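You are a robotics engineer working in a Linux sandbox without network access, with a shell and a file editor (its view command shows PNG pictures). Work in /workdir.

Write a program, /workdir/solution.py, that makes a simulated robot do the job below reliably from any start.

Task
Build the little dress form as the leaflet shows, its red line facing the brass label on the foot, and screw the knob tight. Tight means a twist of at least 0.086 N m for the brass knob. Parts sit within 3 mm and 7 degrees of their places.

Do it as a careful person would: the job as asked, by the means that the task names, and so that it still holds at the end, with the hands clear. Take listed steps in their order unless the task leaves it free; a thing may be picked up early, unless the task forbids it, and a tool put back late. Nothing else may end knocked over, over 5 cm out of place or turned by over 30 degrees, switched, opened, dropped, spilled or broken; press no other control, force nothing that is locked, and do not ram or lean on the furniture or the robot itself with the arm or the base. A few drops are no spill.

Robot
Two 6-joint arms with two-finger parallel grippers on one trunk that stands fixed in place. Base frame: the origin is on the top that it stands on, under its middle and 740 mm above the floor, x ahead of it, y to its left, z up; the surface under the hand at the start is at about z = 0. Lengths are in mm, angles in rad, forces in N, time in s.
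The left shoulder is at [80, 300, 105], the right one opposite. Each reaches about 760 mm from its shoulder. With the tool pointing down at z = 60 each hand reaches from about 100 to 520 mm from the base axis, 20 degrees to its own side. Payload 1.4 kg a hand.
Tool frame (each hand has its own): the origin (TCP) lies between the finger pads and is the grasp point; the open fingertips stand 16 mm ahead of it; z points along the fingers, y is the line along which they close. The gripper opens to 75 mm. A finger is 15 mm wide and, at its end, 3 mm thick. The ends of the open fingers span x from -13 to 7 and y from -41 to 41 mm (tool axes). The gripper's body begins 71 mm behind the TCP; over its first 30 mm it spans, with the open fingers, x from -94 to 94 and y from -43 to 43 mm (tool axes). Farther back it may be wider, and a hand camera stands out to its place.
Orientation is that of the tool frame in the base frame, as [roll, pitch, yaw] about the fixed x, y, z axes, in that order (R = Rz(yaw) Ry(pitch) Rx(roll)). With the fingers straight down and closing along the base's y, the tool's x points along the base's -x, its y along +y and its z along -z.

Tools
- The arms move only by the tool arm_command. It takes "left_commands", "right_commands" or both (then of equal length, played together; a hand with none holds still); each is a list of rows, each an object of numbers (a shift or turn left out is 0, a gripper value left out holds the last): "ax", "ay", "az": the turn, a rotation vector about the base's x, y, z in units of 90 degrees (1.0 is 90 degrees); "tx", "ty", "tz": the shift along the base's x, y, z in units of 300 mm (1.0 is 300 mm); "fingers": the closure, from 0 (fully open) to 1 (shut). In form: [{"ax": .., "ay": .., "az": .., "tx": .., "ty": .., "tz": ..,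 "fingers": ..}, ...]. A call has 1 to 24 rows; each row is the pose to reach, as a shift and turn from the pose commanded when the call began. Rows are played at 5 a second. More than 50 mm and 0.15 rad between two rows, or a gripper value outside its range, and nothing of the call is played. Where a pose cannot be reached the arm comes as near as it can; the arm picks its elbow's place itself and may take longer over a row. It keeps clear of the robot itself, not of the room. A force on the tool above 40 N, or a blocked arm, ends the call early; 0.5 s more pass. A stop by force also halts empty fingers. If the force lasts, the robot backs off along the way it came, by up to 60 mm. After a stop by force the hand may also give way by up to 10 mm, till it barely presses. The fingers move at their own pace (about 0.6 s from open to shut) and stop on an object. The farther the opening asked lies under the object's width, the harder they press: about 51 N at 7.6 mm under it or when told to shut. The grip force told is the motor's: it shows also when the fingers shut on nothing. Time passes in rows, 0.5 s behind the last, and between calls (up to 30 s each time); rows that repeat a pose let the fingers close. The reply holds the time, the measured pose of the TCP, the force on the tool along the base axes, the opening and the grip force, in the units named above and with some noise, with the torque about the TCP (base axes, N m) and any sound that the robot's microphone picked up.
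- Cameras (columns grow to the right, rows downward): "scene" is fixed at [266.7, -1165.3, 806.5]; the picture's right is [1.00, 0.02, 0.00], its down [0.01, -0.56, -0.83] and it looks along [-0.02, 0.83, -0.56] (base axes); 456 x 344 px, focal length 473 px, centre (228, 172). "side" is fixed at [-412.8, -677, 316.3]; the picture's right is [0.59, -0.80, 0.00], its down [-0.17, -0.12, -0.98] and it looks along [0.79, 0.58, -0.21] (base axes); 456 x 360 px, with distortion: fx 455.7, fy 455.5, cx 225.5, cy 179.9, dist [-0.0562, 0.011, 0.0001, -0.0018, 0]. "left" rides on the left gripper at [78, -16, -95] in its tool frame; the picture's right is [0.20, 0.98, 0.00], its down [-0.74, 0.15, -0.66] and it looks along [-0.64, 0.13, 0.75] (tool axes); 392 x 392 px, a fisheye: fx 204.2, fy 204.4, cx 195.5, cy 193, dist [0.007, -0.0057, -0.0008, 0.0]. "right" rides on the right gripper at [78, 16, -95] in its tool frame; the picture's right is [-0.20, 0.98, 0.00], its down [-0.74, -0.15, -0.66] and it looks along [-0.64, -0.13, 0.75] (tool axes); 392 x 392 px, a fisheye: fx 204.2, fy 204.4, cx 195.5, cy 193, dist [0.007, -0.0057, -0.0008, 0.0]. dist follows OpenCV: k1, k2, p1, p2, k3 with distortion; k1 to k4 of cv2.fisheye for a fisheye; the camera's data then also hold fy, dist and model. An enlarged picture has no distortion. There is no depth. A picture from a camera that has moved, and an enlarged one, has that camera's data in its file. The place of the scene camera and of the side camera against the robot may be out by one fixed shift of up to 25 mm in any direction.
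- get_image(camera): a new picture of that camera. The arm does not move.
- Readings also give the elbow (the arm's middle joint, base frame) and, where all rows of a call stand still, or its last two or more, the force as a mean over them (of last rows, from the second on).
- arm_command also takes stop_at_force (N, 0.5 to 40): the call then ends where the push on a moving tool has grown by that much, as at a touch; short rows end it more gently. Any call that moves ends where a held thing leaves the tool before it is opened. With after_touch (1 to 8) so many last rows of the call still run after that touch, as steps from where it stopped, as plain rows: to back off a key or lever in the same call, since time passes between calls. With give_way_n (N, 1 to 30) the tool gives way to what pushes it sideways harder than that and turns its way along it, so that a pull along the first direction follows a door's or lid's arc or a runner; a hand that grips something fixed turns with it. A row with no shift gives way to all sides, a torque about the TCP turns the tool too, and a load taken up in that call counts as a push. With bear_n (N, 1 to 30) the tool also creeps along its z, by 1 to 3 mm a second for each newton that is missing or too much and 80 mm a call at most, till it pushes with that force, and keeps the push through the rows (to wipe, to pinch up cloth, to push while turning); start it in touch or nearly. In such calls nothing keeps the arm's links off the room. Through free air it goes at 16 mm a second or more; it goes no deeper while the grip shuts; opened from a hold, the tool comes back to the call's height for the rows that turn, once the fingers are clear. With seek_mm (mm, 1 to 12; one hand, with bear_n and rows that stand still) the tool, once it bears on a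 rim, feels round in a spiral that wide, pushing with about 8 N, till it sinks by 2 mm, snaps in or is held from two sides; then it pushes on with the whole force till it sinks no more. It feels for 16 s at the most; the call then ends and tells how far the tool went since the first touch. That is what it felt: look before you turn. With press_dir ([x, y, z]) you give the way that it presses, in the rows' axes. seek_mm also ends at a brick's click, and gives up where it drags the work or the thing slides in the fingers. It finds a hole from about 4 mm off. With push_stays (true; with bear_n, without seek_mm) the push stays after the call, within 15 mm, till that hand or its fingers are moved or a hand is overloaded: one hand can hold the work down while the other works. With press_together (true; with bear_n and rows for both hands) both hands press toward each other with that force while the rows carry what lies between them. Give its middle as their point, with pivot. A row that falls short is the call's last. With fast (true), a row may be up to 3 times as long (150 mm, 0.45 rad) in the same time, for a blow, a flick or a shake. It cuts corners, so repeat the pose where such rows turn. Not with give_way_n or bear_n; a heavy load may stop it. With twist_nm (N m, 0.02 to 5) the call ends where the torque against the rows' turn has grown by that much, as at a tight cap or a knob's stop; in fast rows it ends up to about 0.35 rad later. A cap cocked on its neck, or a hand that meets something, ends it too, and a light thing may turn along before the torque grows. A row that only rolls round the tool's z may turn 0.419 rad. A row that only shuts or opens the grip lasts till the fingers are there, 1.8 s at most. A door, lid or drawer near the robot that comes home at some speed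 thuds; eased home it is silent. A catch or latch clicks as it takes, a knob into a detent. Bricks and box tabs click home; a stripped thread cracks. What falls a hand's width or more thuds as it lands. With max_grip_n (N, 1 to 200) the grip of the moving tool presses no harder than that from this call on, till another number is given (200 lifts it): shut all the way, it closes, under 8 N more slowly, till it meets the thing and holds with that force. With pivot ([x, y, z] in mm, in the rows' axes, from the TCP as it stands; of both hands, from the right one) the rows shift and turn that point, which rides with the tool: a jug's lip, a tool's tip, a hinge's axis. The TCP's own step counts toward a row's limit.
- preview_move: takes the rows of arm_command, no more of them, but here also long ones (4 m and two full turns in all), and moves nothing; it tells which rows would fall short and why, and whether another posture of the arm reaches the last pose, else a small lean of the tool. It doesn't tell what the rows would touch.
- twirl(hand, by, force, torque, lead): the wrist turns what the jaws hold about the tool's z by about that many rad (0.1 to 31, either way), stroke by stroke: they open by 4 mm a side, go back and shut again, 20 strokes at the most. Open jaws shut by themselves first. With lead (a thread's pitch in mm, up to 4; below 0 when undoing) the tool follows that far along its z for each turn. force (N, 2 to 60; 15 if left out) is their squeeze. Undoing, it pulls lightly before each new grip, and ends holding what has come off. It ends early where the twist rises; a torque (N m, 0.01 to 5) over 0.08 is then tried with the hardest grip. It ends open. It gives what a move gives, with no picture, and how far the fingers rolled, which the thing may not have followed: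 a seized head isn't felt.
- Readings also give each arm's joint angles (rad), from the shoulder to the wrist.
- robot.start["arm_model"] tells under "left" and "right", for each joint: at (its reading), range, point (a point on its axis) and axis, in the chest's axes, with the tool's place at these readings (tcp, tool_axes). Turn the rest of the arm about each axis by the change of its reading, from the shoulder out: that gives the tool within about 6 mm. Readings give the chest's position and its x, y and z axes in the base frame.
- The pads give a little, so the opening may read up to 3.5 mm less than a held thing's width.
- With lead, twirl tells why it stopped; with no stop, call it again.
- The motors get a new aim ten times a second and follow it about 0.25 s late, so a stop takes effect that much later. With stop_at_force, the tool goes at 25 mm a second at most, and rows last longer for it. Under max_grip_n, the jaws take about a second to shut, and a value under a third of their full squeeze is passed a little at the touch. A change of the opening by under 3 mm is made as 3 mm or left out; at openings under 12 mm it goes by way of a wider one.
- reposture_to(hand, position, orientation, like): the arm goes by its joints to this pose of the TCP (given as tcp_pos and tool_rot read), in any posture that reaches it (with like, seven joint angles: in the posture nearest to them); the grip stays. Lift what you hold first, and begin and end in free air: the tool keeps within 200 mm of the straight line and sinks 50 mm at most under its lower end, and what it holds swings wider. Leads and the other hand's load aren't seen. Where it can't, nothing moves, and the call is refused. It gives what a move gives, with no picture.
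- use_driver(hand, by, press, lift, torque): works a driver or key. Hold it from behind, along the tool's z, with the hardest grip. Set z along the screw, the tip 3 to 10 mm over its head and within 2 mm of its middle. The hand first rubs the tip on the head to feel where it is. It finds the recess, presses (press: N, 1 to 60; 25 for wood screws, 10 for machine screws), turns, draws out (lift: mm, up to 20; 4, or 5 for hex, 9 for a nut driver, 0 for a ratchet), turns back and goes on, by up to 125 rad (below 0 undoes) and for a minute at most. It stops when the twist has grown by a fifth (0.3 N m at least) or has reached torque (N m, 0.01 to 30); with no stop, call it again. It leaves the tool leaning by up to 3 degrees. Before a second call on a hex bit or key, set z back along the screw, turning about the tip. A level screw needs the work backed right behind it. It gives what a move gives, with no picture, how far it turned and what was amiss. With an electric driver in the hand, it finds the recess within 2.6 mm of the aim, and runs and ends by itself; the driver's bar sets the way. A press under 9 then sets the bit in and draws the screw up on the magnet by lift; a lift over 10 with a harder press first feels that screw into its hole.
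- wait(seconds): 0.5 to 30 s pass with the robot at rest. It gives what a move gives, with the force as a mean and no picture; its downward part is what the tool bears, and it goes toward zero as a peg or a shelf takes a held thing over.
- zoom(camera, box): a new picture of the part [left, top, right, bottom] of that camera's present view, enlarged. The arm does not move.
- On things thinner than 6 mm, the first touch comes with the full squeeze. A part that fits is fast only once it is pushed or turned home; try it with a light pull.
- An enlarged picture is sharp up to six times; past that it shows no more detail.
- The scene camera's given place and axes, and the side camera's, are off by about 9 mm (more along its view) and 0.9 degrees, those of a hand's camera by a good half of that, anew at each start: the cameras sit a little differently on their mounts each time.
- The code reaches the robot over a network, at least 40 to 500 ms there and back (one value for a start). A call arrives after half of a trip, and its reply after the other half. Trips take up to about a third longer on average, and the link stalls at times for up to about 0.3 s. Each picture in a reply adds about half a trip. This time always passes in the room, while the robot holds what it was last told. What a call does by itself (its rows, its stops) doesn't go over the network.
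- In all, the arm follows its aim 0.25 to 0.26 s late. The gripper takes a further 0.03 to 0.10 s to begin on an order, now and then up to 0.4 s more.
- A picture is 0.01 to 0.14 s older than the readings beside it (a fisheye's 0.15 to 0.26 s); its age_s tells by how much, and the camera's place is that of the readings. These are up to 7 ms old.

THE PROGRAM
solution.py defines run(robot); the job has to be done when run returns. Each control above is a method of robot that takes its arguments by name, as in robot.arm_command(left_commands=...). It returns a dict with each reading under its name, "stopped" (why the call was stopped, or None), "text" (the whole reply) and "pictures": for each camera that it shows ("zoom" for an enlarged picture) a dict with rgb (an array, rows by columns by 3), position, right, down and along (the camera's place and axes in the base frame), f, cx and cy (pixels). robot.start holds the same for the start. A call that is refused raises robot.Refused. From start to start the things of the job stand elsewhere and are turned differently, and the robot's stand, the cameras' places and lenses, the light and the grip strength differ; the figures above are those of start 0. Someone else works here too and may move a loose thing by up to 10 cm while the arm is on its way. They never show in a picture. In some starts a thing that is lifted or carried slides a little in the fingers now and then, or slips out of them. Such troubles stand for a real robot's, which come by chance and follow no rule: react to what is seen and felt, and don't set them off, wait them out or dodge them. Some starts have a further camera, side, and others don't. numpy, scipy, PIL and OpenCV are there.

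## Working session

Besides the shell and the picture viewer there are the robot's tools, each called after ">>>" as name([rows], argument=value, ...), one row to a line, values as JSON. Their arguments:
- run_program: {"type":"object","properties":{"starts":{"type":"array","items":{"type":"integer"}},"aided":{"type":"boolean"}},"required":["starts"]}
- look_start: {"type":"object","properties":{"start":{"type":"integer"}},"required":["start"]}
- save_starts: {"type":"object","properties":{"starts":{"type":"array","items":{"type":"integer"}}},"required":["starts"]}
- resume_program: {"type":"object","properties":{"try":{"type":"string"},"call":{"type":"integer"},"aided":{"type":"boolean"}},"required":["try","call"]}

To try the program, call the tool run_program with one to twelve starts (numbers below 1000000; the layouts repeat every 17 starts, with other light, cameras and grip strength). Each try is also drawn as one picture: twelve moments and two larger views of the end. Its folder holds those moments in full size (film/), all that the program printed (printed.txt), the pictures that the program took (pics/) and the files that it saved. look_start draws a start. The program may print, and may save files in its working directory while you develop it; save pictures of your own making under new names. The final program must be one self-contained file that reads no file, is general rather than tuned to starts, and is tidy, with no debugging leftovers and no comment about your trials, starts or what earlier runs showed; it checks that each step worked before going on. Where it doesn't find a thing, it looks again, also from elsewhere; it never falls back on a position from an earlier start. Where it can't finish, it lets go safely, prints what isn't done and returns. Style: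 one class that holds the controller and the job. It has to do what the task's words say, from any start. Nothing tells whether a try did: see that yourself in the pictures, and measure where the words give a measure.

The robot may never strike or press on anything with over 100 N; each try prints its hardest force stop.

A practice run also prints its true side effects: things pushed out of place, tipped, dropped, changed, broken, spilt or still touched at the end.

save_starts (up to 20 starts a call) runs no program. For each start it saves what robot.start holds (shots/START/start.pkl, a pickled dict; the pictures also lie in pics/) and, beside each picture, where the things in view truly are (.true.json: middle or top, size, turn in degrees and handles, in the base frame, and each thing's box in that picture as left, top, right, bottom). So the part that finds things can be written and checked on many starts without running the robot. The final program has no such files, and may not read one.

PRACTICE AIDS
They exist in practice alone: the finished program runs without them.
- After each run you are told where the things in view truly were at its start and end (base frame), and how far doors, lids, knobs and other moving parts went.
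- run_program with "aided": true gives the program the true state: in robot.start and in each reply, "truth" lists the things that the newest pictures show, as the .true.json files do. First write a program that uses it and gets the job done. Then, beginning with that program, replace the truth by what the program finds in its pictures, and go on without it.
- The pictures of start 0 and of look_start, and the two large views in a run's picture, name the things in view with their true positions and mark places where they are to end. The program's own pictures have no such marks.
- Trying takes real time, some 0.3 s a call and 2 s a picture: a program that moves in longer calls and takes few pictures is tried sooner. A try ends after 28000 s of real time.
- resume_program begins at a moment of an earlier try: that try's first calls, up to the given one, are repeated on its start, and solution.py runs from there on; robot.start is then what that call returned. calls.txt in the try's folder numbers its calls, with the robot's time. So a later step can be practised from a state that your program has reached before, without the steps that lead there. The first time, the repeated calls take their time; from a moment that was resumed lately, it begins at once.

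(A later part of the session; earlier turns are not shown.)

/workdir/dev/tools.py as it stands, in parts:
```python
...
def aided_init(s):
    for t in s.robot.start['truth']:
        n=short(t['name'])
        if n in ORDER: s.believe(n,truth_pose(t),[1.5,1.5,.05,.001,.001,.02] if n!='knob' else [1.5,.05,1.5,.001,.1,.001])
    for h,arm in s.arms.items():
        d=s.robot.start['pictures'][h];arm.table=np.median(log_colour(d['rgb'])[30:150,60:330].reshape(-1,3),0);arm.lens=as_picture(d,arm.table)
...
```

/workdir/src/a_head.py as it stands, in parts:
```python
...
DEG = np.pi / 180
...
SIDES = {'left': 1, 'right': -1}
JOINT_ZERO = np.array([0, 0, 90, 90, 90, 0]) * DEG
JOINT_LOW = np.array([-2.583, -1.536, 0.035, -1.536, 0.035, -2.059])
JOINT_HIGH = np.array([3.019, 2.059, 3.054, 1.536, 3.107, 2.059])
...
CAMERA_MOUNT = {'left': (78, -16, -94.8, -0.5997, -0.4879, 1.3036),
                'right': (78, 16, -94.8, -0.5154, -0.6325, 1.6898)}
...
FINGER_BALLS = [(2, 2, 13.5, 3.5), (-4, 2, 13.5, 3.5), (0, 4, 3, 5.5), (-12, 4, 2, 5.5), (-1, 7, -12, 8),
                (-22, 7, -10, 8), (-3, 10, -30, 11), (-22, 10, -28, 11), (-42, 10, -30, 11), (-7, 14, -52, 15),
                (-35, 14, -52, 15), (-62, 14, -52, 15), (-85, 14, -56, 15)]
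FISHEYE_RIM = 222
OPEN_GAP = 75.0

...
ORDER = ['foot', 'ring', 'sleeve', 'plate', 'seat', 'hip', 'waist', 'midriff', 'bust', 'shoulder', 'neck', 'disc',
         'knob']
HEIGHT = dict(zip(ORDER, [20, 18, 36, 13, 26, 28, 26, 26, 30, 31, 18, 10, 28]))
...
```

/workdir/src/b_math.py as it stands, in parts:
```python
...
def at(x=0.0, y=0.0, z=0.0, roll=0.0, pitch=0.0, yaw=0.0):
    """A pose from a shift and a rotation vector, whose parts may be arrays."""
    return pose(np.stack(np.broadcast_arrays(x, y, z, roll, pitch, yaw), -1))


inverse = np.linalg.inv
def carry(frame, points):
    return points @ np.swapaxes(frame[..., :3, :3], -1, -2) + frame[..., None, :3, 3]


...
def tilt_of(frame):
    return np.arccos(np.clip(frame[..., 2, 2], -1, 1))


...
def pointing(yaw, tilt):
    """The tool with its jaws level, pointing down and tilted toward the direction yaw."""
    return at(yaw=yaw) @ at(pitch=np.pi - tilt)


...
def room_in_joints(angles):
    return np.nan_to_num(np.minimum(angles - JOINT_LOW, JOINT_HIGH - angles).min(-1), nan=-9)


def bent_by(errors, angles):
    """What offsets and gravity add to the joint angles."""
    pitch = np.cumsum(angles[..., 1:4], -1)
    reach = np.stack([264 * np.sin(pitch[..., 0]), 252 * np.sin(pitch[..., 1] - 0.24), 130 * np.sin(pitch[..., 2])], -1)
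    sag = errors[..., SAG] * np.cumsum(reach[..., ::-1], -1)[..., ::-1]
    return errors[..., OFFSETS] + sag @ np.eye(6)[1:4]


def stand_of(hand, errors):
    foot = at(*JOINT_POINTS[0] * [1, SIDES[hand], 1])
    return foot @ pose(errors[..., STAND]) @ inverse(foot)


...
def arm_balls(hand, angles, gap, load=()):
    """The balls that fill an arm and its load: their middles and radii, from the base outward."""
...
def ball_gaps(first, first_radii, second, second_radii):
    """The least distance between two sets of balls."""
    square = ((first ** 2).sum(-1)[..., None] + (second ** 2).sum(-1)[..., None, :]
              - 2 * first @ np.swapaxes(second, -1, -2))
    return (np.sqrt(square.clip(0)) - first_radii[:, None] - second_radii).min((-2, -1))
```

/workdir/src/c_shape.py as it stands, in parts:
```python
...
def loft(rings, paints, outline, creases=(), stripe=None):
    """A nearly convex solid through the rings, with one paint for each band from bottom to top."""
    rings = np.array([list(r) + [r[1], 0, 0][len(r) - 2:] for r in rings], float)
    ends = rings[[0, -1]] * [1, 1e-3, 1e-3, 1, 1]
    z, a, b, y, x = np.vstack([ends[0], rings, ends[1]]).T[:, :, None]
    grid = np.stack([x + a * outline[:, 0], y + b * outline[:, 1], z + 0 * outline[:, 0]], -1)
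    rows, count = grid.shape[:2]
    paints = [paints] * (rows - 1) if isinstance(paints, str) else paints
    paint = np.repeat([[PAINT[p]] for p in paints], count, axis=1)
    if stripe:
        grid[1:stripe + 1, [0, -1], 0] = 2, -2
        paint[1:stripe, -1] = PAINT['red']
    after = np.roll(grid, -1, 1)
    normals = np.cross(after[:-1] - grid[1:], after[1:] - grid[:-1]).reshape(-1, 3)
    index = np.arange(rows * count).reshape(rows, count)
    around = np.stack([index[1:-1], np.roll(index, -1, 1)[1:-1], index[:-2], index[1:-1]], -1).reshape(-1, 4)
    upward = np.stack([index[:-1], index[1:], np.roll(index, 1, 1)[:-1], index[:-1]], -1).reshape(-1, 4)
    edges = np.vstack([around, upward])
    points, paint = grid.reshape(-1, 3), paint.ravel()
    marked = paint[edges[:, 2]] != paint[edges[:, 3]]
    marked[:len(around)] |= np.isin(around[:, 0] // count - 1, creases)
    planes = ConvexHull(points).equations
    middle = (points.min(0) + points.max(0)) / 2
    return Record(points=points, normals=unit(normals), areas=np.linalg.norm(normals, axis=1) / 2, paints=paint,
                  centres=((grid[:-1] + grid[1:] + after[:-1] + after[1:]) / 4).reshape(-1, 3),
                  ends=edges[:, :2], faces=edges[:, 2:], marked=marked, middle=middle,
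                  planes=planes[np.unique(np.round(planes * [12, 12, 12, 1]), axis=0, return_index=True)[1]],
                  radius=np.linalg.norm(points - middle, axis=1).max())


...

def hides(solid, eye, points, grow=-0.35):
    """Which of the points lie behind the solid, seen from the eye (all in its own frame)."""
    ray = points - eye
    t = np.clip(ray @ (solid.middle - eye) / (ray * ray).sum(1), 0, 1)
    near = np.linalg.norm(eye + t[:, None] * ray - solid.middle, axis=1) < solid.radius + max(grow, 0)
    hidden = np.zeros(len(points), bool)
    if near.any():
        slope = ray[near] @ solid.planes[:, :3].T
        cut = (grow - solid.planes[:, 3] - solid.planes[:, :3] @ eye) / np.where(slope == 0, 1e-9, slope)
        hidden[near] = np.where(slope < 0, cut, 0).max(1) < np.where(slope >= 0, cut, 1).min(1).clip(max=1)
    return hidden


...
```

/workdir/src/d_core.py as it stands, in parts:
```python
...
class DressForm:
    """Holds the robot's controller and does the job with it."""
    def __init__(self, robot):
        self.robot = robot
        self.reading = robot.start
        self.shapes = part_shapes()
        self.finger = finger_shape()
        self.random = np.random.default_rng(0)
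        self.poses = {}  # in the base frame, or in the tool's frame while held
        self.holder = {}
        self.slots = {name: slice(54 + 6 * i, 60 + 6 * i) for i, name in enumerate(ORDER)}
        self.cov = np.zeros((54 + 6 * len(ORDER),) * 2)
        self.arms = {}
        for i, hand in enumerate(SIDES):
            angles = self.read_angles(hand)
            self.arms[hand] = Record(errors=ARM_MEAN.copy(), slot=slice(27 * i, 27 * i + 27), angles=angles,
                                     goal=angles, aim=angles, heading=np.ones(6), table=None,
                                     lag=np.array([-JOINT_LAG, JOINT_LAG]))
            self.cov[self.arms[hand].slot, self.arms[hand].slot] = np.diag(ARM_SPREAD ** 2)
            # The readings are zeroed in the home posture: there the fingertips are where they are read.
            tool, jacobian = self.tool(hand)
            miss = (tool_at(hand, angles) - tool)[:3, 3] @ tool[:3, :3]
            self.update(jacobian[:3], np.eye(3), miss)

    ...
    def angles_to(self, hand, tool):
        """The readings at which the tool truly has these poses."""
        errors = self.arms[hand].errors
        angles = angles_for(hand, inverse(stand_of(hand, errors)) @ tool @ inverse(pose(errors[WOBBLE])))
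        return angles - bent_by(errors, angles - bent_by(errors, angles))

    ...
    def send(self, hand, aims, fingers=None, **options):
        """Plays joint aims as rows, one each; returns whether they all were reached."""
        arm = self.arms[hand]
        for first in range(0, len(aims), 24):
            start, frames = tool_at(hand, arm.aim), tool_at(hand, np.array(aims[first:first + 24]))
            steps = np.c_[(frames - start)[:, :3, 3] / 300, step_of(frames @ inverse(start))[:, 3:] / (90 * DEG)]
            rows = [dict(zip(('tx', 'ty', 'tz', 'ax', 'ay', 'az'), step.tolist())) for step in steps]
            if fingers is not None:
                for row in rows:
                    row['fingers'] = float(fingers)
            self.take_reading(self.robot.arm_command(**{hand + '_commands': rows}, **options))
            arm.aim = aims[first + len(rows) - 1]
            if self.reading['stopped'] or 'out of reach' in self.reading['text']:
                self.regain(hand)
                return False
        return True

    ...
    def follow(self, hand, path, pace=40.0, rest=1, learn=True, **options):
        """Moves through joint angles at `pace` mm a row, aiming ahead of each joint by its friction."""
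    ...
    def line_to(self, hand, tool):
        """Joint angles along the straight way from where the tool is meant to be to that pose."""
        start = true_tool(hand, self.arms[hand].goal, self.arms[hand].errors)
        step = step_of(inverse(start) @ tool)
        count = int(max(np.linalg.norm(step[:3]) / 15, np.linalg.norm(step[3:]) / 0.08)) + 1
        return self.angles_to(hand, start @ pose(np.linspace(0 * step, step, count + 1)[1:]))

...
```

```bash
cd /workdir && python3 - <<'E'
s=open('src/a_head.py').read()
s=s.replace("FISHEYE_RIM = 222\n","""BODY_BALLS = np.array([(70, y, 100, 56) for y in (-300, 300)] + [(64, y, 21, 48) for y in (-375, -300, -225, 225, 300, 375)]
                      + [(26 - 0.39 * z, 0, z, 38) for z in range(0, 600, 40)] + [(-20, 0, 20, 60)])
PARKED = np.array([-0.75, -0.45, 1.35, 0.95, 1.57, 0])
FISHEYE_RIM = 222
""")
s+='''ROUND = ('ring', 'sleeve', 'neck', 'disc', 'knob')
PEG = {name: 'foot' if i < 3 else below if i < 9 else 'shoulder' for i, (below, name) in enumerate(zip(ORDER, ORDER[1:]))}
PEG_TIP = {'foot': 83, 'shoulder': 70.5, **{name: HEIGHT[name] + 9.05 for name in ORDER[3:9]}}
# How a part is gripped: the height and the y of the pads' middle, the width there and the force.
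GRIP = {'ring': (12.5, 0, 54, 8), 'sleeve': (25, 0, 32, 20), 'plate': (11.5, 0, 54, 25), 'seat': (15, 1.9, 58.6, 25),
        'hip': (13, 1.9, 58, 25), 'waist': (12.5, 0.9, 51.5, 25), 'midriff': (16, -1, 50, 25),
        'bust': (16, -2.7, 58.2, 25), 'shoulder': (12, -1.5, 54, 25), 'neck': (12, 0, 29, 20),
        'disc': (11, 0, 31, 20), 'knob': (10.5, 0, 21.6, 20)}
HOVER = 45  # how far above a part the hand stops to look at it
'''
open('src/a_head.py','w').write(s)
s=open('src/d_core.py').read()
s=s.replace("range(0, len(aims), 24)","range(0, len(aims), 21)").replace("first + 24","first + 21")
s=s.replace("        self.holder = {}\n","        self.holder = {}\n        self.built = ['foot']\n        self.cards = []  # (x of the front edge, lowest y, highest y) of what stands at the far side\n")
open('src/d_core.py','w').write(s)
s=open('src/b_math.py').read()
s=s.replace("""    return np.nan_to_num(np.minimum(angles - JOINT_LOW, JOINT_HIGH - angles).min(-1), nan=-9)""","""    \"\"\"How far the joints are from their ends, and the elbow from being stretched.\"\"\"
    room = np.minimum(angles - JOINT_LOW, JOINT_HIGH - angles).min(-1)
    return np.nan_to_num(np.minimum(room, 0.3 * (angles[..., 2] - 0.3)), nan=-9)""")
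open('src/b_math.py','w').write(s)
s=open('src/c_shape.py').read()
s=s.replace("marked=marked, middle=middle,","marked=marked, middle=middle,\n                  half=points.max(0) - middle,")
s=s.replace("def hides(",'''def distance_to(solid, points):
    """Roughly how far points (in its own frame) are from a solid."""
    offset, radius = np.abs(points - solid.middle), solid.half[:2].min()
    aside = np.linalg.norm((offset[..., :2] - solid.half[:2] + radius).clip(0), axis=-1) - radius
    above = offset[..., 2] - solid.half[2]
    return np.hypot(aside.clip(0), above.clip(0)) + np.maximum(aside, above).clip(max=0)


def filling(solid):
    """Balls that fill a solid."""
    lines = [np.linspace(-h, h, int(h / 9) + 1 + (h > 2)) for h in (solid.half - 8).clip(0)]
    points = solid.middle + np.stack(np.meshgrid(*lines), -1).reshape(-1, 3)
    return np.c_[points, np.full(len(points), 9)]


def hides(''')
open('src/c_shape.py','w').write(s)
E
cat > src/e_plan.py <<'E'

    # ------------------------------------------------------------ finding free ways

    @staticmethod
    def other(hand):
        return 'left' if hand == 'right' else 'right'

    def balls(self, hand, angles, gap=OPEN_GAP, loaded=True):
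        """Where the balls of an arm, and of what it holds, truly are at these readings."""
        errors = self.arms[hand].errors
        load = [np.c_[carry(self.poses[name], balls[:, :3]), balls[:, 3]] for name, holder in self.holder.items()
                if holder == hand and loaded for balls in map(filling, self.shapes[name])]
        middles, radii = arm_balls(hand, angles + bent_by(errors, angles), gap, load)
        return carry(stand_of(hand, errors), middles), radii

    def clearance(self, hand, angles, gap=OPEN_GAP, near=None, moved=None, partner=None):
        """How far an arm stays from everything, for (n, 6) readings.

        `near` lists parts that the fingers are about to work on: they may then come close to those and
        to the table.  `moved` is a part to leave out, and `partner` the other arm's posture.
        """
        other = self.other(hand)
        read, radii = arm_balls(hand, angles, gap)
        least = np.minimum(ball_gaps(read[:, 11:], radii[11:], BODY_BALLS[:, :3], BODY_BALLS[:, 3]),
                           ball_gaps(read[:, 16:], radii[16:], read[:, 2:6], radii[2:6]))
        middles, radii = self.balls(hand, angles, gap, near is None)
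        middles, radii = middles[:, 4:], radii[4:]
        beside = self.balls(other, self.arms[other].angles if partner is None else partner)
        least = np.minimum(least, ball_gaps(middles, radii, *beside) - 8)
        allowed = np.zeros(len(radii))
        if near is not None:
            allowed[-2 * len(FINGER_BALLS):] = 12
        gaps = middles[..., 2] + allowed
        for front, low, high in self.cards:
            ahead = np.maximum(0.94 * (front - middles[..., 0]) + 0.34 * middles[..., 2], middles[..., 2] - 275)
            aside = np.abs(middles[..., 1] - (low + high) / 2) - (high - low) / 2
            gaps = np.minimum(gaps, np.hypot(ahead.clip(0), aside.clip(0)))
        for name, frame in self.poses.items():
            if name == moved or name in self.holder:
                continue
            close = ((middles - frame[:3, 3]) ** 2).sum(-1) < 170 ** 2
            local = carry(inverse(frame), middles[close])
            distance = np.min([distance_to(solid, local) for solid in self.shapes[name]], 0)
            if near is not None and name in near:
                distance += np.broadcast_to(allowed, close.shape)[close]
            gaps[close] = np.minimum(gaps[close], distance)
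        return np.minimum(least, (gaps - radii).min(-1))

    def route(self, hand, goal):
        """Joint angles that lead to the goal through free air, or None."""
        start, gap = self.arms[hand].goal, self.gap(hand)
        ends = self.clearance(hand, np.array([start, goal]), gap)

        def free(a, b):
            """Whether the straight ways from the postures a to b are free; near the ends they may be tight."""
            way = a[..., None, :] + np.linspace(0, 1, 22)[:, None] * (b - a)[..., None, :]
            needed = np.minimum(16, np.min([end - 1.5 + 25 * np.linalg.norm(way - angles, axis=-1)
                                            for end, angles in zip(ends, (start, goal))], 0))
            return (self.clearance(hand, way.reshape(-1, 6), gap).reshape(needed.shape) > needed).all(-1)

        if free(start, goal):
            return [goal]
        for spread in (0.15, 0.3, 0.5, 0.8):
            share = self.random.choice([0, 0.2, 0.5, 0.8, 1], (90, 1))
            stops = start + share * (goal - start) + spread * (self.random.normal(size=(90, 6)) - [0, 0.7, 0.5, 0, 0, 0])
            stops = stops[room_in_joints(stops) > 0.03]
            stops = stops[self.clearance(hand, stops, gap) > 16]
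            if not len(stops):
                continue
            first, last = stops[free(start, stops)], stops[free(stops, goal)]
            ways = sorted(([a, b, goal] for a in first for b in last),
                          key=lambda way: np.linalg.norm(np.diff([start] + way, axis=0), axis=1).sum())
            for way in ways[:25]:
                if free(way[0], way[1]):
                    return way
        return None

    def travel(self, hand, goal):
        way = self.route(hand, goal) if room_in_joints(goal) > 0.01 else None
        return way is not None and self.follow(hand, way, rest=2)

    def glide(self, hand, tool, pace=15.0, **options):
        """Moves the tool straight to a pose nearby."""
        way = self.line_to(hand, tool)
        return room_in_joints(way).min() > 0.005 and self.follow(hand, way, pace, **options)

    def park(self, hand):
        return np.abs(self.arms[hand].goal - PARKED).max() < 0.01 or self.travel(hand, PARKED)

    def rate(self, hand, tools, lifts, **options):
        """From 0 to 1: how well an arm can take these tool poses, each raised by each of the lifts."""
        angles = self.angles_to(hand, at(z=lifts) @ tools[..., None, :, :])
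        score = ((room_in_joints(angles).min(-1) - 0.04) / 0.16).clip(0, 1)
        for i in range(len(lifts)):
            able = score > 0
            if able.any():
                free = self.clearance(hand, angles[able][:, i], **options)
                score[able] = np.minimum(score[able], ((free - 3) / 9).clip(0, 1))
        return score

    def viewpoint(self, hand, target, slopes, distances, prefer):
        """Readings from which the hand's camera has a free sight of a point, or None.

        `prefer` scores (n, 3) unit directions from the point toward the camera.
        """
        grid = np.meshgrid(np.arange(0, 360, 15) * DEG, slopes, distances, [-0.1, 0.15, 0.38], [-0.45, 0, 0.45])
        bearing, slope, distance, raised, aside = (g.ravel() for g in grid)
        toward = -pointing(bearing, 90 * DEG - slope)[:, :3, 2]
        tools = pointing(bearing + aside, 90 * DEG - slope - raised)
        eyes = target + toward * distance[:, None]
        tools[:, :3, 3] = eyes - tools[:, :3, :3] @ CAMERA_MOUNT[hand][:3]
        angles = self.angles_to(hand, tools)
        score = (prefer(toward) - distance / 500 - 0.2 * np.abs(aside) - 0.2 * np.abs(raised - 0.15)
                 - 0.04 * np.abs(np.nan_to_num(angles) - self.arms[hand].goal).max(1))
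        able = np.flatnonzero(room_in_joints(angles) > 0.06)
        middles, radii = self.balls(self.other(hand), self.arms[self.other(hand)].angles, loaded=False)
        line = eyes[able, None] + np.linspace(0, 0.85, 12)[:, None] * (target - eyes[able, None])
        sight = ball_gaps(line, np.linspace(0, 22, 12), middles[:-2 * len(FINGER_BALLS)], radii[:-2 * len(FINGER_BALLS)])
        able = able[sight > 0]
        able = able[np.argsort(-score[able])[:600]]
        able = able[self.clearance(hand, angles[able]) > 25] if len(able) else able
        return angles[able[0]] if len(able) else None

    # ------------------------------------------------------------ choosing grasps

    @staticmethod
    def grasps(name):
        """The tool's poses in a part's frame from which it may be gripped, with their tilts."""
        tilts = np.arange(0, 111 if name in ROUND else 56, 5) * DEG
        yaw, tilt = (g.ravel() for g in np.meshgrid([0] if name in ROUND + ('plate',) else [0, np.pi], tilts))
        return at(y=GRIP[name][1], z=GRIP[name][0]) @ pointing(yaw, tilt) @ at(z=-9), tilt

    @staticmethod
    def spins(name, frame):
        """The turns about its own axis that leave a part the same, and the jaws level."""
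        if name not in ROUND:
            return np.array([0, np.pi] if name == 'plate' else [0])
        if tilt_of(frame) > 0.5:
            return np.array([np.arctan2(-frame[2, 1], -frame[2, 0])])
        return np.arange(0, 360, 15) * DEG

    @staticmethod
    def opening(name):
        return min(OPEN_GAP, GRIP[name][2] + 24)

    def seat(self, name):
        """Where a part belongs, with the height of its peg's tip above that."""
        peg = PEG[name]
        height = sum(HEIGHT[n] for n in ORDER[ORDER.index(peg):ORDER.index(name)])
        return self.poses[peg] @ at(z=height), PEG_TIP[peg] - height

    def rate_grasps(self, hand, name, frames, on_stack=False):
        """For each of (n, 4, 4) places of a part and each grasp: the score and the best spin."""
        spins = self.spins(name, frames[0])
        tools = frames[:, None, None] @ at(yaw=spins)[:, None] @ self.grasps(name)[0]
        if on_stack:
            lifts, near = [0, self.seat(name)[1] + 22], self.built[-2:] + [PEG[name]]
        else:
            lifts, near = [0, HOVER / 2, HOVER], []
        score = self.rate(hand, tools, lifts, gap=self.opening(name), near=near, moved=name, partner=PARKED)
        twist = np.nan_to_num(np.abs(self.angles_to(hand, tools)[..., 4:] - JOINT_ZERO[4:]).sum(-1))
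        score *= 1 - 0.05 * twist
        return score.max(1), spins[score.argmax(1)]

    def free_spots(self, name):
        """Places on the table where a part may be set down, the roomiest first."""
        spots = np.stack(np.meshgrid(np.arange(210, 451, 30), np.arange(-450, 451, 30), 15), -1).reshape(-1, 3)
        room = np.min([distance_to(self.shapes[n][0], carry(inverse(frame), spots)) for n, frame in self.poses.items()
                       if n != name and n not in self.holder], 0)
        room = np.minimum(room, 90 - np.abs(spots[:, 1]) / 30)
        chosen = []
        for i in np.argsort(-room):
            if room[i] > 58 and all(np.linalg.norm(spots[i] - spot) > 75 for spot in chosen):
                chosen.append(spots[i])
        return np.array(chosen).reshape(-1, 3)

    def plan(self, name):
        """The best next carry of a part: onto the stack, or to a spot from where that is possible."""
        frame, tilts = self.poses[name], self.grasps(name)[1]
        liking = 1 - 0.15 * np.abs(tilts - 30 * DEG)
        take = {hand: self.rate_grasps(hand, name, frame[None]) for hand in SIDES}
        give = {hand: self.rate_grasps(hand, name, self.seat(name)[0][None], True) for hand in SIDES}
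        plans = []
        for hand in SIDES:
            score = np.minimum(take[hand][0][0], give[hand][0][0]) * liking
            k = score.argmax()
            plans.append(Record(score=score[k], hand=hand, grasp=k, spin=take[hand][1][0, k], spot=None,
                                turn=give[hand][1][0, k]))
        spots = self.free_spots(name)[:12]
        if max(plan.score for plan in plans) < 0.5 and len(spots):
            lying = tilt_of(frame) > 0.5
            yaws = np.arange(0, 360, 30) * DEG if lying or name not in ROUND else np.zeros(1)
            resting = at(z=frame[2, 3]) @ at(pitch=90 * DEG) if lying else np.eye(4)
            places = (at(spots[:, :1], spots[:, 1:2], yaw=yaws) @ resting).reshape(-1, 4, 4)
            there = {hand: self.rate_grasps(hand, name, places) for hand in SIDES}
            onward = np.max([np.minimum(there[hand][0], give[hand][0]) * liking for hand in SIDES], (0, 2))
            for hand in SIDES:
                first = np.minimum(take[hand][0], there[hand][0])
                score = 0.6 * np.minimum(first, onward[:, None]) + 0.02 * (first > 0) * (first + onward[:, None])
                score[onward == 0] = 0
                i, k = np.unravel_index(score.argmax(), score.shape)
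                plans.append(Record(score=score[i, k], hand=hand, grasp=k, spin=take[hand][1][0, k],
                                    spot=places[i], turn=there[hand][1][i, k]))
        best = max(plans, key=lambda plan: plan.score)
        return best if best.score > 0 else None
E
cat > sim.py <<'E'
import pickle,json,glob,sys,time
exec(''.join(open(f).read() for f in sorted(glob.glob('src/[a-z]_*.py'))));exec(open('dev/tools.py').read())
def truth(k):
    T={}
    for f in glob.glob(f'shots/{k}/pics/*.true.json'):
        for t in json.load(open(f))['things']: T[t['name']]=t
    return list(T.values())
def fake(k):
    st=pickle.load(open(f'shots/{k}/start.pkl','rb'));st['truth']=truth(k)
    s=DressForm(Record(start=st));aided_init(s);aided_cards(s)
    return s
E
cat >> dev/tools.py <<'E'
def aided_cards(s):
    for t in s.robot.start['truth']:
        if t['size'][0]>200:
            w=t['size'][0]/2
            for a in np.linspace(-w,w,5)[:-1]:
                P=carry(at(*t['centre'],yaw=t['yaw']*DEG),np.array([[a,-t['size'][1]/2,0],[a+w/2,-t['size'][1]/2,0]]));s.cards.append((P[:,0].min(),P[:,1].min(),P[:,1].max()))
E
cat > t3.py <<'E'
from sim import *
for k in range(17):
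    s=fake(k);t=time.time();out=[]
    for h in SIDES: s.arms[h].angles=s.arms[h].goal=PARKED
    for n in ORDER[1:]:
        o=n[:4]+':'
        for _ in range(3):
            p=s.plan(n)
            if p is None: o+='NONE';break
            o+='%s%d/%.1f '%(p.hand[0],round(s.grasps(n)[1][p.grasp]/DEG),p.score)
            if p.spot is None: break
            s.poses[n]=p.spot@at(yaw=p.turn)
        s.poses[n]=s.seat(n)[0];s.built.append(n);out.append(o)
    print(k,'%.0fs'%(time.time()-t),' '.join(out),flush=True)
E
python3 t3.py
```

```text
0 5s ring:r30/1.0  slee:r30/1.0  plat:r30/1.0  seat:l0/0.6 r30/1.0  hip:r0/0.6 r30/0.9  wais:NONE midr:r0/0.6 r30/0.9  bust:l10/0.6 r30/1.0  shou:r35/0.9  neck:r45/1.0  disc:l30/0.6 r45/0.9  knob:r55/0.5 
1 4s ring:l30/1.0  slee:r30/1.0  plat:r25/1.0  seat:l5/0.6 r30/1.0  hip:r15/0.6 r30/0.9  wais:l0/0.6 r30/1.0  midr:NONE bust:l0/0.6 r30/0.9  shou:l5/0.6 r35/0.9  neck:l45/0.9  disc:l45/0.9  knob:NONE
2 3s ring:l30/1.0  slee:l30/1.0  plat:l30/1.0  seat:l30/1.0  hip:r10/0.6 l30/1.0  wais:l20/0.8  midr:r0/0.6 l30/1.0  bust:l0/0.6 l35/0.9  shou:r0/0.6 l40/0.9  neck:l45/0.9  disc:l45/0.8  knob:l105/0.7 
3 5s ring:r35/1.0  slee:l30/1.0  plat:l30/0.9  seat:l0/0.6 r40/0.9  hip:r45/0.9  wais:r45/0.7  midr:r0/0.1 r50/0.1  bust:NONE shou:NONE neck:l45/0.2  disc:l45/0.3  knob:l55/0.8 
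4 4s ring:r35/1.0  slee:NONE plat:r35/0.9  seat:l30/0.9  hip:r0/0.6 l40/0.9  wais:l30/0.9  midr:r0/0.6 l40/0.9  bust:l45/0.9  shou:l45/0.3  neck:l45/0.7  disc:l0/0.5 l45/0.7  knob:r70/0.9 
5 4s ring:r20/0.8  slee:l30/0.9  plat:l30/0.9  seat:l30/0.9  hip:NONE wais:l35/0.8  midr:r0/0.6 l45/1.0  bust:l45/0.9  shou:r10/0.3 l45/0.4  neck:NONE disc:NONE knob:r95/0.8 
6 4s ring:r30/1.0  slee:r40/1.0  plat:r30/1.0  seat:l30/0.9  hip:r30/0.9  wais:l40/0.6 r35/0.9  midr:r35/0.9  bust:l5/0.6 r40/0.9  shou:r45/0.9  neck:l45/0.2  disc:l0/0.2 l45/0.2  knob:NONE
7 3s ring:l30/1.0  slee:r40/1.0  plat:r30/0.9  seat:l20/0.7  hip:r30/0.9  wais:l35/0.9  midr:NONE bust:l45/0.6  shou:l45/0.3 r45/0.4  neck:l45/0.5  disc:l45/0.5  knob:NONE
8 4s ring:r30/1.0  slee:l0/0.3 r30/1.0  plat:r30/0.9  seat:l30/0.9  hip:l40/0.9  wais:l10/0.6 l30/0.9  midr:l35/1.0  bust:l35/0.5 l40/0.9  shou:l0/0.5 l45/0.9  neck:NONE disc:NONE knob:l80/0.9 
9 2s ring:r0/0.2  slee:l30/1.0  plat:r30/0.9  seat:l35/0.7  hip:r10/0.7  wais:l0/0.6 r30/1.0  midr:r30/0.9  bust:r35/0.9  shou:r0/0.6 r40/0.9  neck:r45/0.9  disc:r45/0.9  knob:l55/0.7 
10 6s ring:r30/1.0  slee:r30/1.0  plat:r30/0.9  seat:l0/0.6 r30/0.9  hip:r30/0.9  wais:l0/0.6 r40/0.9  midr:l5/0.4 r45/0.7  bust:l0/0.1 r50/0.1  shou:NONE neck:r45/0.3  disc:l0/0.2 r45/0.3  knob:l110/0.5 l60/0.9 
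11 2s ring:r30/1.0  slee:l20/0.9  plat:r20/0.7  seat:l0/0.6 r30/0.9  hip:r30/0.9  wais:l0/0.6 r30/0.9  midr:r35/0.9  bust:l40/0.9  shou:r0/0.6 l45/0.9  neck:r45/0.9  disc:l45/0.7  knob:NONE
12 3s ring:l30/1.0  slee:l30/1.0  plat:r10/0.2  seat:l30/0.9  hip:NONE wais:l0/0.6 r30/1.0  midr:r30/0.9  bust:l0/0.6 r30/1.0  shou:r0/0.6 r40/0.9  neck:r45/0.9  disc:l45/0.9  knob:NONE
13 5s ring:l30/1.0  slee:l30/1.0  plat:l30/0.9  seat:l0/0.5  hip:l15/0.3  wais:NONE midr:NONE bust:NONE shou:NONE neck:l45/0.8  disc:l0/0.6 l45/0.9  knob:NONE
14 3s ring:r35/1.0  slee:l30/1.0  plat:r30/0.6  seat:l30/0.9  hip:r40/0.9  wais:r45/0.9  midr:r10/0.3 r45/0.5  bust:l0/0.1 r50/0.1  shou:NONE neck:l45/0.9  disc:l45/0.9  knob:NONE
15 3s ring:r30/1.0  slee:l30/1.0  plat:r35/0.9  seat:l30/0.9  hip:l10/0.6  wais:r10/0.6 l30/0.9  midr:r25/0.6 l30/0.9  bust:l0/0.6 l40/0.9  shou:r0/0.4 l45/0.9  neck:l45/0.9  disc:l45/0.8  knob:r85/0.8 
16 3s ring:l35/1.0  slee:l30/1.0  plat:r0/0.6 l30/1.0  seat:l5/0.7  hip:r20/0.6 l30/0.9  wais:r25/0.6 l30/1.0  midr:l30/0.9  bust:l25/0.6 l30/0.9  shou:r10/0.6 l35/1.0  neck:l45/0.9  disc:l45/0.9  knob:r90/0.8 
```

```bash
cd /workdir; ls; ls src dev; wc -l src/* dev/*.py; cat src/a_head.py
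```

```text
D.pkl
ba0.py
ba1.py
dev
fixk.py
geo.pkl
k1.py
k2.py
k3.py
k4.py
kin.pkl
kin.py
kin2.py
kin3.py
kin4.pkl
kin4.py
kin5.py
kin6.py
mk
mont.py
off.py
paint.pkl
pcol.py
pics
runs
shots
show.py
sim.py
solution.py
src
start0
t1.py
t2.py
t3.py
tab.py
util.py
v
dev:
e1.py
e2.py
e3.py
geo0.py
lib0.py
tools.py
vis.py
x1.py
x2.py
x3.py

src:
a_head.py
b_math.py
c_shape.py
d_core.py
e_plan.py
  103 src/a_head.py
  142 src/b_math.py
  199 src/c_shape.py
  306 src/d_core.py
  205 src/e_plan.py
   56 dev/e1.py
   60 dev/e2.py
   22 dev/e3.py
   57 dev/geo0.py
  109 dev/lib0.py
   57 dev/tools.py
  148 dev/vis.py
   18 dev/x1.py
   24 dev/x2.py
   23 dev/x3.py
 1529 total
"""Builds the little dress form on its iron foot and screws the brass knob tight.

The hand cameras match shape models of the parts to their pictures.  One Kalman filter holds the
poses of all parts together with the errors of both arms, so every look also calibrates the arm.
Lengths are in mm, angles in rad, and poses are 4 x 4 matrices.  A part's own frame has its origin
in the middle of its underside, z up, x along its length, and its front toward -y.
"""
from types import SimpleNamespace as Record

import cv2
import numpy as np
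from scipy.spatial import ConvexHull
from scipy.spatial.transform import Rotation

DEG = np.pi / 180

# ---------------------------------------------------------------- the robot

SIDES = {'left': 1, 'right': -1}
JOINT_ZERO = np.array([0, 0, 90, 90, 90, 0]) * DEG
JOINT_LOW = np.array([-2.583, -1.536, 0.035, -1.536, 0.035, -2.059])
JOINT_HIGH = np.array([3.019, 2.059, 3.054, 1.536, 3.107, 2.059])
JOINT_POINTS = np.array([[60, 300, 64], [80, 300, 105], [80, 300, 369], [325, 300, 429], [325, 300, 355],
                         [325, 300, 319.7]])
JOINT_AXES = np.array([[0, 0, -1], [0, 1, 0], [0, 1, 0], [0, 1, 0], [1, 0, 0], [0, 0, 1]])
TOOL_POINT = np.array([281, 300, 188.7])
JOINT_LAG = np.array([7.5, 18, 11, 10, 9.5, 9.5]) * 1e-3  # how far friction keeps a joint behind its aim
JOINT_PLAY = np.array([3, 0.5, 0, 0, 1, 1]) * 1e-3  # how far a link stays behind its motor
CAMERA_MOUNT = {'left': (78, -16, -94.8, -0.5997, -0.4879, 1.3036),
                'right': (78, 16, -94.8, -0.5154, -0.6325, 1.6898)}
# Balls (x, y, z, radius) that fill the left arm's links in their zero posture, the hand and a finger.
LINK_BALLS = [[(60, 300, 35, 46), (70, 300, 100, 46)], [(80, 300, z, 36) for z in (155, 205, 255, 310, 369)],
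              [(105, 300, 405, 38)] + [(x, 300, 429, 35) for x in (150, 195, 240, 285)],
              [(325, 300, 429, 40), (350, 300, 390, 40), (365, 300, 355, 38)], [(325, 300, 345, 36)]]
HAND_BALLS = ([(85, -18, -106, 21), (5, -4, -114, 12), (30, -9, -112, 12), (55, -13, -110, 12), (-44, 0, -108, 34),
               (-44, 0, -140, 34), (-80, 0, -98, 24)] + [(x, y, -74, 18) for x in (-80, -45, -10) for y in (-30, 0, 30)])
FINGER_BALLS = [(2, 2, 13.5, 3.5), (-4, 2, 13.5, 3.5), (0, 4, 3, 5.5), (-12, 4, 2, 5.5), (-1, 7, -12, 8),
                (-22, 7, -10, 8), (-3, 10, -30, 11), (-22, 10, -28, 11), (-42, 10, -30, 11), (-7, 14, -52, 15),
                (-35, 14, -52, 15), (-62, 14, -52, 15), (-85, 14, -56, 15)]
BODY_BALLS = np.array([(70, y, 100, 56) for y in (-300, 300)] + [(64, y, 21, 48) for y in (-375, -300, -225, 225, 300, 375)]
                      + [(26 - 0.39 * z, 0, z, 38) for z in range(0, 600, 40)] + [(-20, 0, 20, 60)])
PARKED = np.array([-0.75, -0.45, 1.35, 0.95, 1.57, 0])
FISHEYE_RIM = 222
OPEN_GAP = 75.0

# What is estimated of each arm: where it lies in the filter's state, its expected value and its spread.
OFFSETS, STAND, SAG, MOUNT, WOBBLE = slice(0, 6), slice(6, 12), slice(12, 15), slice(15, 21), slice(21, 27)
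ARM_MEAN = np.r_[0, 0.008, [0] * 8, -0.019, 0, 1.7e-5, 2.3e-5, 4.5e-5, [0] * 12]
ARM_SPREAD = np.r_[0.008, 0.008, 0.01, 0.055, 0.04, 0.04, 25, 12, 12, 0.003, 0.005, 0.001, [1.5e-5] * 3,
                   3, 3.5, 6, [0.006] * 3, [0.55] * 3, [0.002] * 3]

# ---------------------------------------------------------------- the parts

# Colours as (brightness, red - blue, green - others) in log units against the table's colour:
# the mean, then the lower triangle of the root of the covariance.
PAINTS = {
    'table': (0.15, 0.01, 0.00, 0.204, 0.002, 0.052, 0.000, 0.000, 0.025),
    'cream': (-0.02, 0.45, 0.05, 0.310, 0.010, 0.071, 0.003, 0.005, 0.027),
    'wood': (-0.14, 0.70, 0.05, 0.333, -0.004, 0.085, 0.007, 0.015, 0.034),
    'brown': (-0.64, 0.55, -0.04, 0.350, 0.034, 0.163, 0.005, 0.005, 0.028),
    'yellow': (0.01, 1.12, 0.31, 0.269, -0.142, 0.254, -0.068, 0.105, 0.036),
    'green': (-0.32, 0.10, 0.38, 0.269, 0.043, 0.079, -0.085, -0.067, 0.072),
    'blue': (-0.34, -0.46, -0.11, 0.255, 0.114, 0.164, 0.001, 0.004, 0.027),
    'purple': (-0.27, -0.02, -0.38, 0.265, 0.046, 0.076, 0.065, 0.061, 0.072),
    'red': (-0.75, 1.07, -0.38, 0.313, -0.051, 0.202, 0.036, -0.097, 0.066),
    'black': (-0.69, 0.22, -0.01, 0.441, 0.025, 0.074, 0.005, 0.004, 0.028),
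    'brass': (-0.55, 1.09, 0.26, 0.301, -0.060, 0.304, -0.029, 0.083, 0.051),
    'steel': (-0.32, 0.17, 0.00, 0.532, 0.000, 0.111, 0.001, 0.001, 0.027),
    'label': (-0.06, 1.18, 0.28, 0.202, -0.032, 0.119, -0.009, 0.037, 0.031),
    'hole': (-1.43, 0.84, -0.09, 0.548, -0.085, 0.187, 0.026, 0.007, 0.174),
    'felt': (-0.43, 0.59, -0.25, 0.418, -0.029, 0.194, 0.039, -0.104, 0.043),
    'iron': (-0.66, 0.14, -0.01, 0.273, 0.033, 0.101, 0.000, 0.000, 0.026),
}
PAINT = {name: number for number, name in enumerate(PAINTS)}
PAINT_MEAN = np.array([p[:3] for p in PAINTS.values()], np.float32)
PAINT_WHITEN = np.linalg.inv([[[p[3], 0, 0], [p[4], p[5], 0], p[6:]] for p in PAINTS.values()]).astype(np.float32)
OPPONENT = np.array([[1 / 3, 1 / 3, 1 / 3], [1, 0, -1], [-0.5, 1, -0.5]], np.float32)

# Outlines at several heights: (z, half length, half depth, y of the middle), or (z, radius).
SECTIONS = {
    'seat': ('blue', [(0, 40.1, 27.1, 1), (10, 41.95, 28.65, 1.5), (20.1, 42.75, 29.2, 1.9), (26, 42.85, 29.3, 1.95)]),
    'hip': ('green', [(0, 42.7, 29.15, 2), (11, 41.5, 28.6, 1.75), (22.1, 38.85, 27.2, 1.25), (28, 37.3, 26.3, 1)]),
    'waist': ('black', [(0, 37.15, 26.1, 1), (10, 33.7, 24.25, 0.55), (20.1, 30.5, 22.2, 0.2), (26, 29.7, 21.7, 0)]),
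    'midriff': ('yellow', [(0, 29.4, 21.45, 0), (10, 30.2, 22.25, -0.4), (20.1, 32.1, 24.05, -0.7), (26, 33, 25.1, -1)]),
    'bust': ('purple', [(0, 33.15, 25.05, -1), (12, 35.6, 28.25, -2.45), (24.1, 38, 29.1, -2.8), (30, 38.75, 27.85, -2)]),
}
SHOULDER = [(0, 38.6, 27.6, -2), (9, 41.4, 25.35, -0.25), (17, 43.2, 22.35, 0.9), (23, 39, 19.7, 0.8),
            (28, 28.7, 17.2, 0.5), (31, 17.1, 15.8, 0)]
ORDER = ['foot', 'ring', 'sleeve', 'plate', 'seat', 'hip', 'waist', 'midriff', 'bust', 'shoulder', 'neck', 'disc',
         'knob']
HEIGHT = dict(zip(ORDER, [20, 18, 36, 13, 26, 28, 26, 26, 30, 31, 18, 10, 28]))

SHAPE_SPREAD = np.array([0.04, 0.04, 0.04, 0.002, 0.002, 0.002])  # what the models' own errors add to a fit
FINGER = [(-62, 46, 13, -40), (-20, 23, 8, -17), (0, 13, 4, -7), (16, 6, 1.5, -1)]  # z, half width and thickness, x
ROUND = ('ring', 'sleeve', 'neck', 'disc', 'knob')
PEG = {name: 'foot' if i < 3 else below if i < 9 else 'shoulder' for i, (below, name) in enumerate(zip(ORDER, ORDER[1:]))}
PEG_TIP = {'foot': 83, 'shoulder': 70.5, **{name: HEIGHT[name] + 9.05 for name in ORDER[3:9]}}
# How a part is gripped: the height and the y of the pads' middle, the width there and the force.
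GRIP = {'ring': (12.5, 0, 54, 8), 'sleeve': (25, 0, 32, 20), 'plate': (11.5, 0, 54, 25), 'seat': (15, 1.9, 58.6, 25),
        'hip': (13, 1.9, 58, 25), 'waist': (12.5, 0.9, 51.5, 25), 'midriff': (16, -1, 50, 25),
        'bust': (16, -2.7, 58.2, 25), 'shoulder': (12, -1.5, 54, 25), 'neck': (12, 0, 29, 20),
        'disc': (11, 0, 31, 20), 'knob': (10.5, 0, 21.6, 20)}
HOVER = 45  # how far above a part the hand stops to look at it
```

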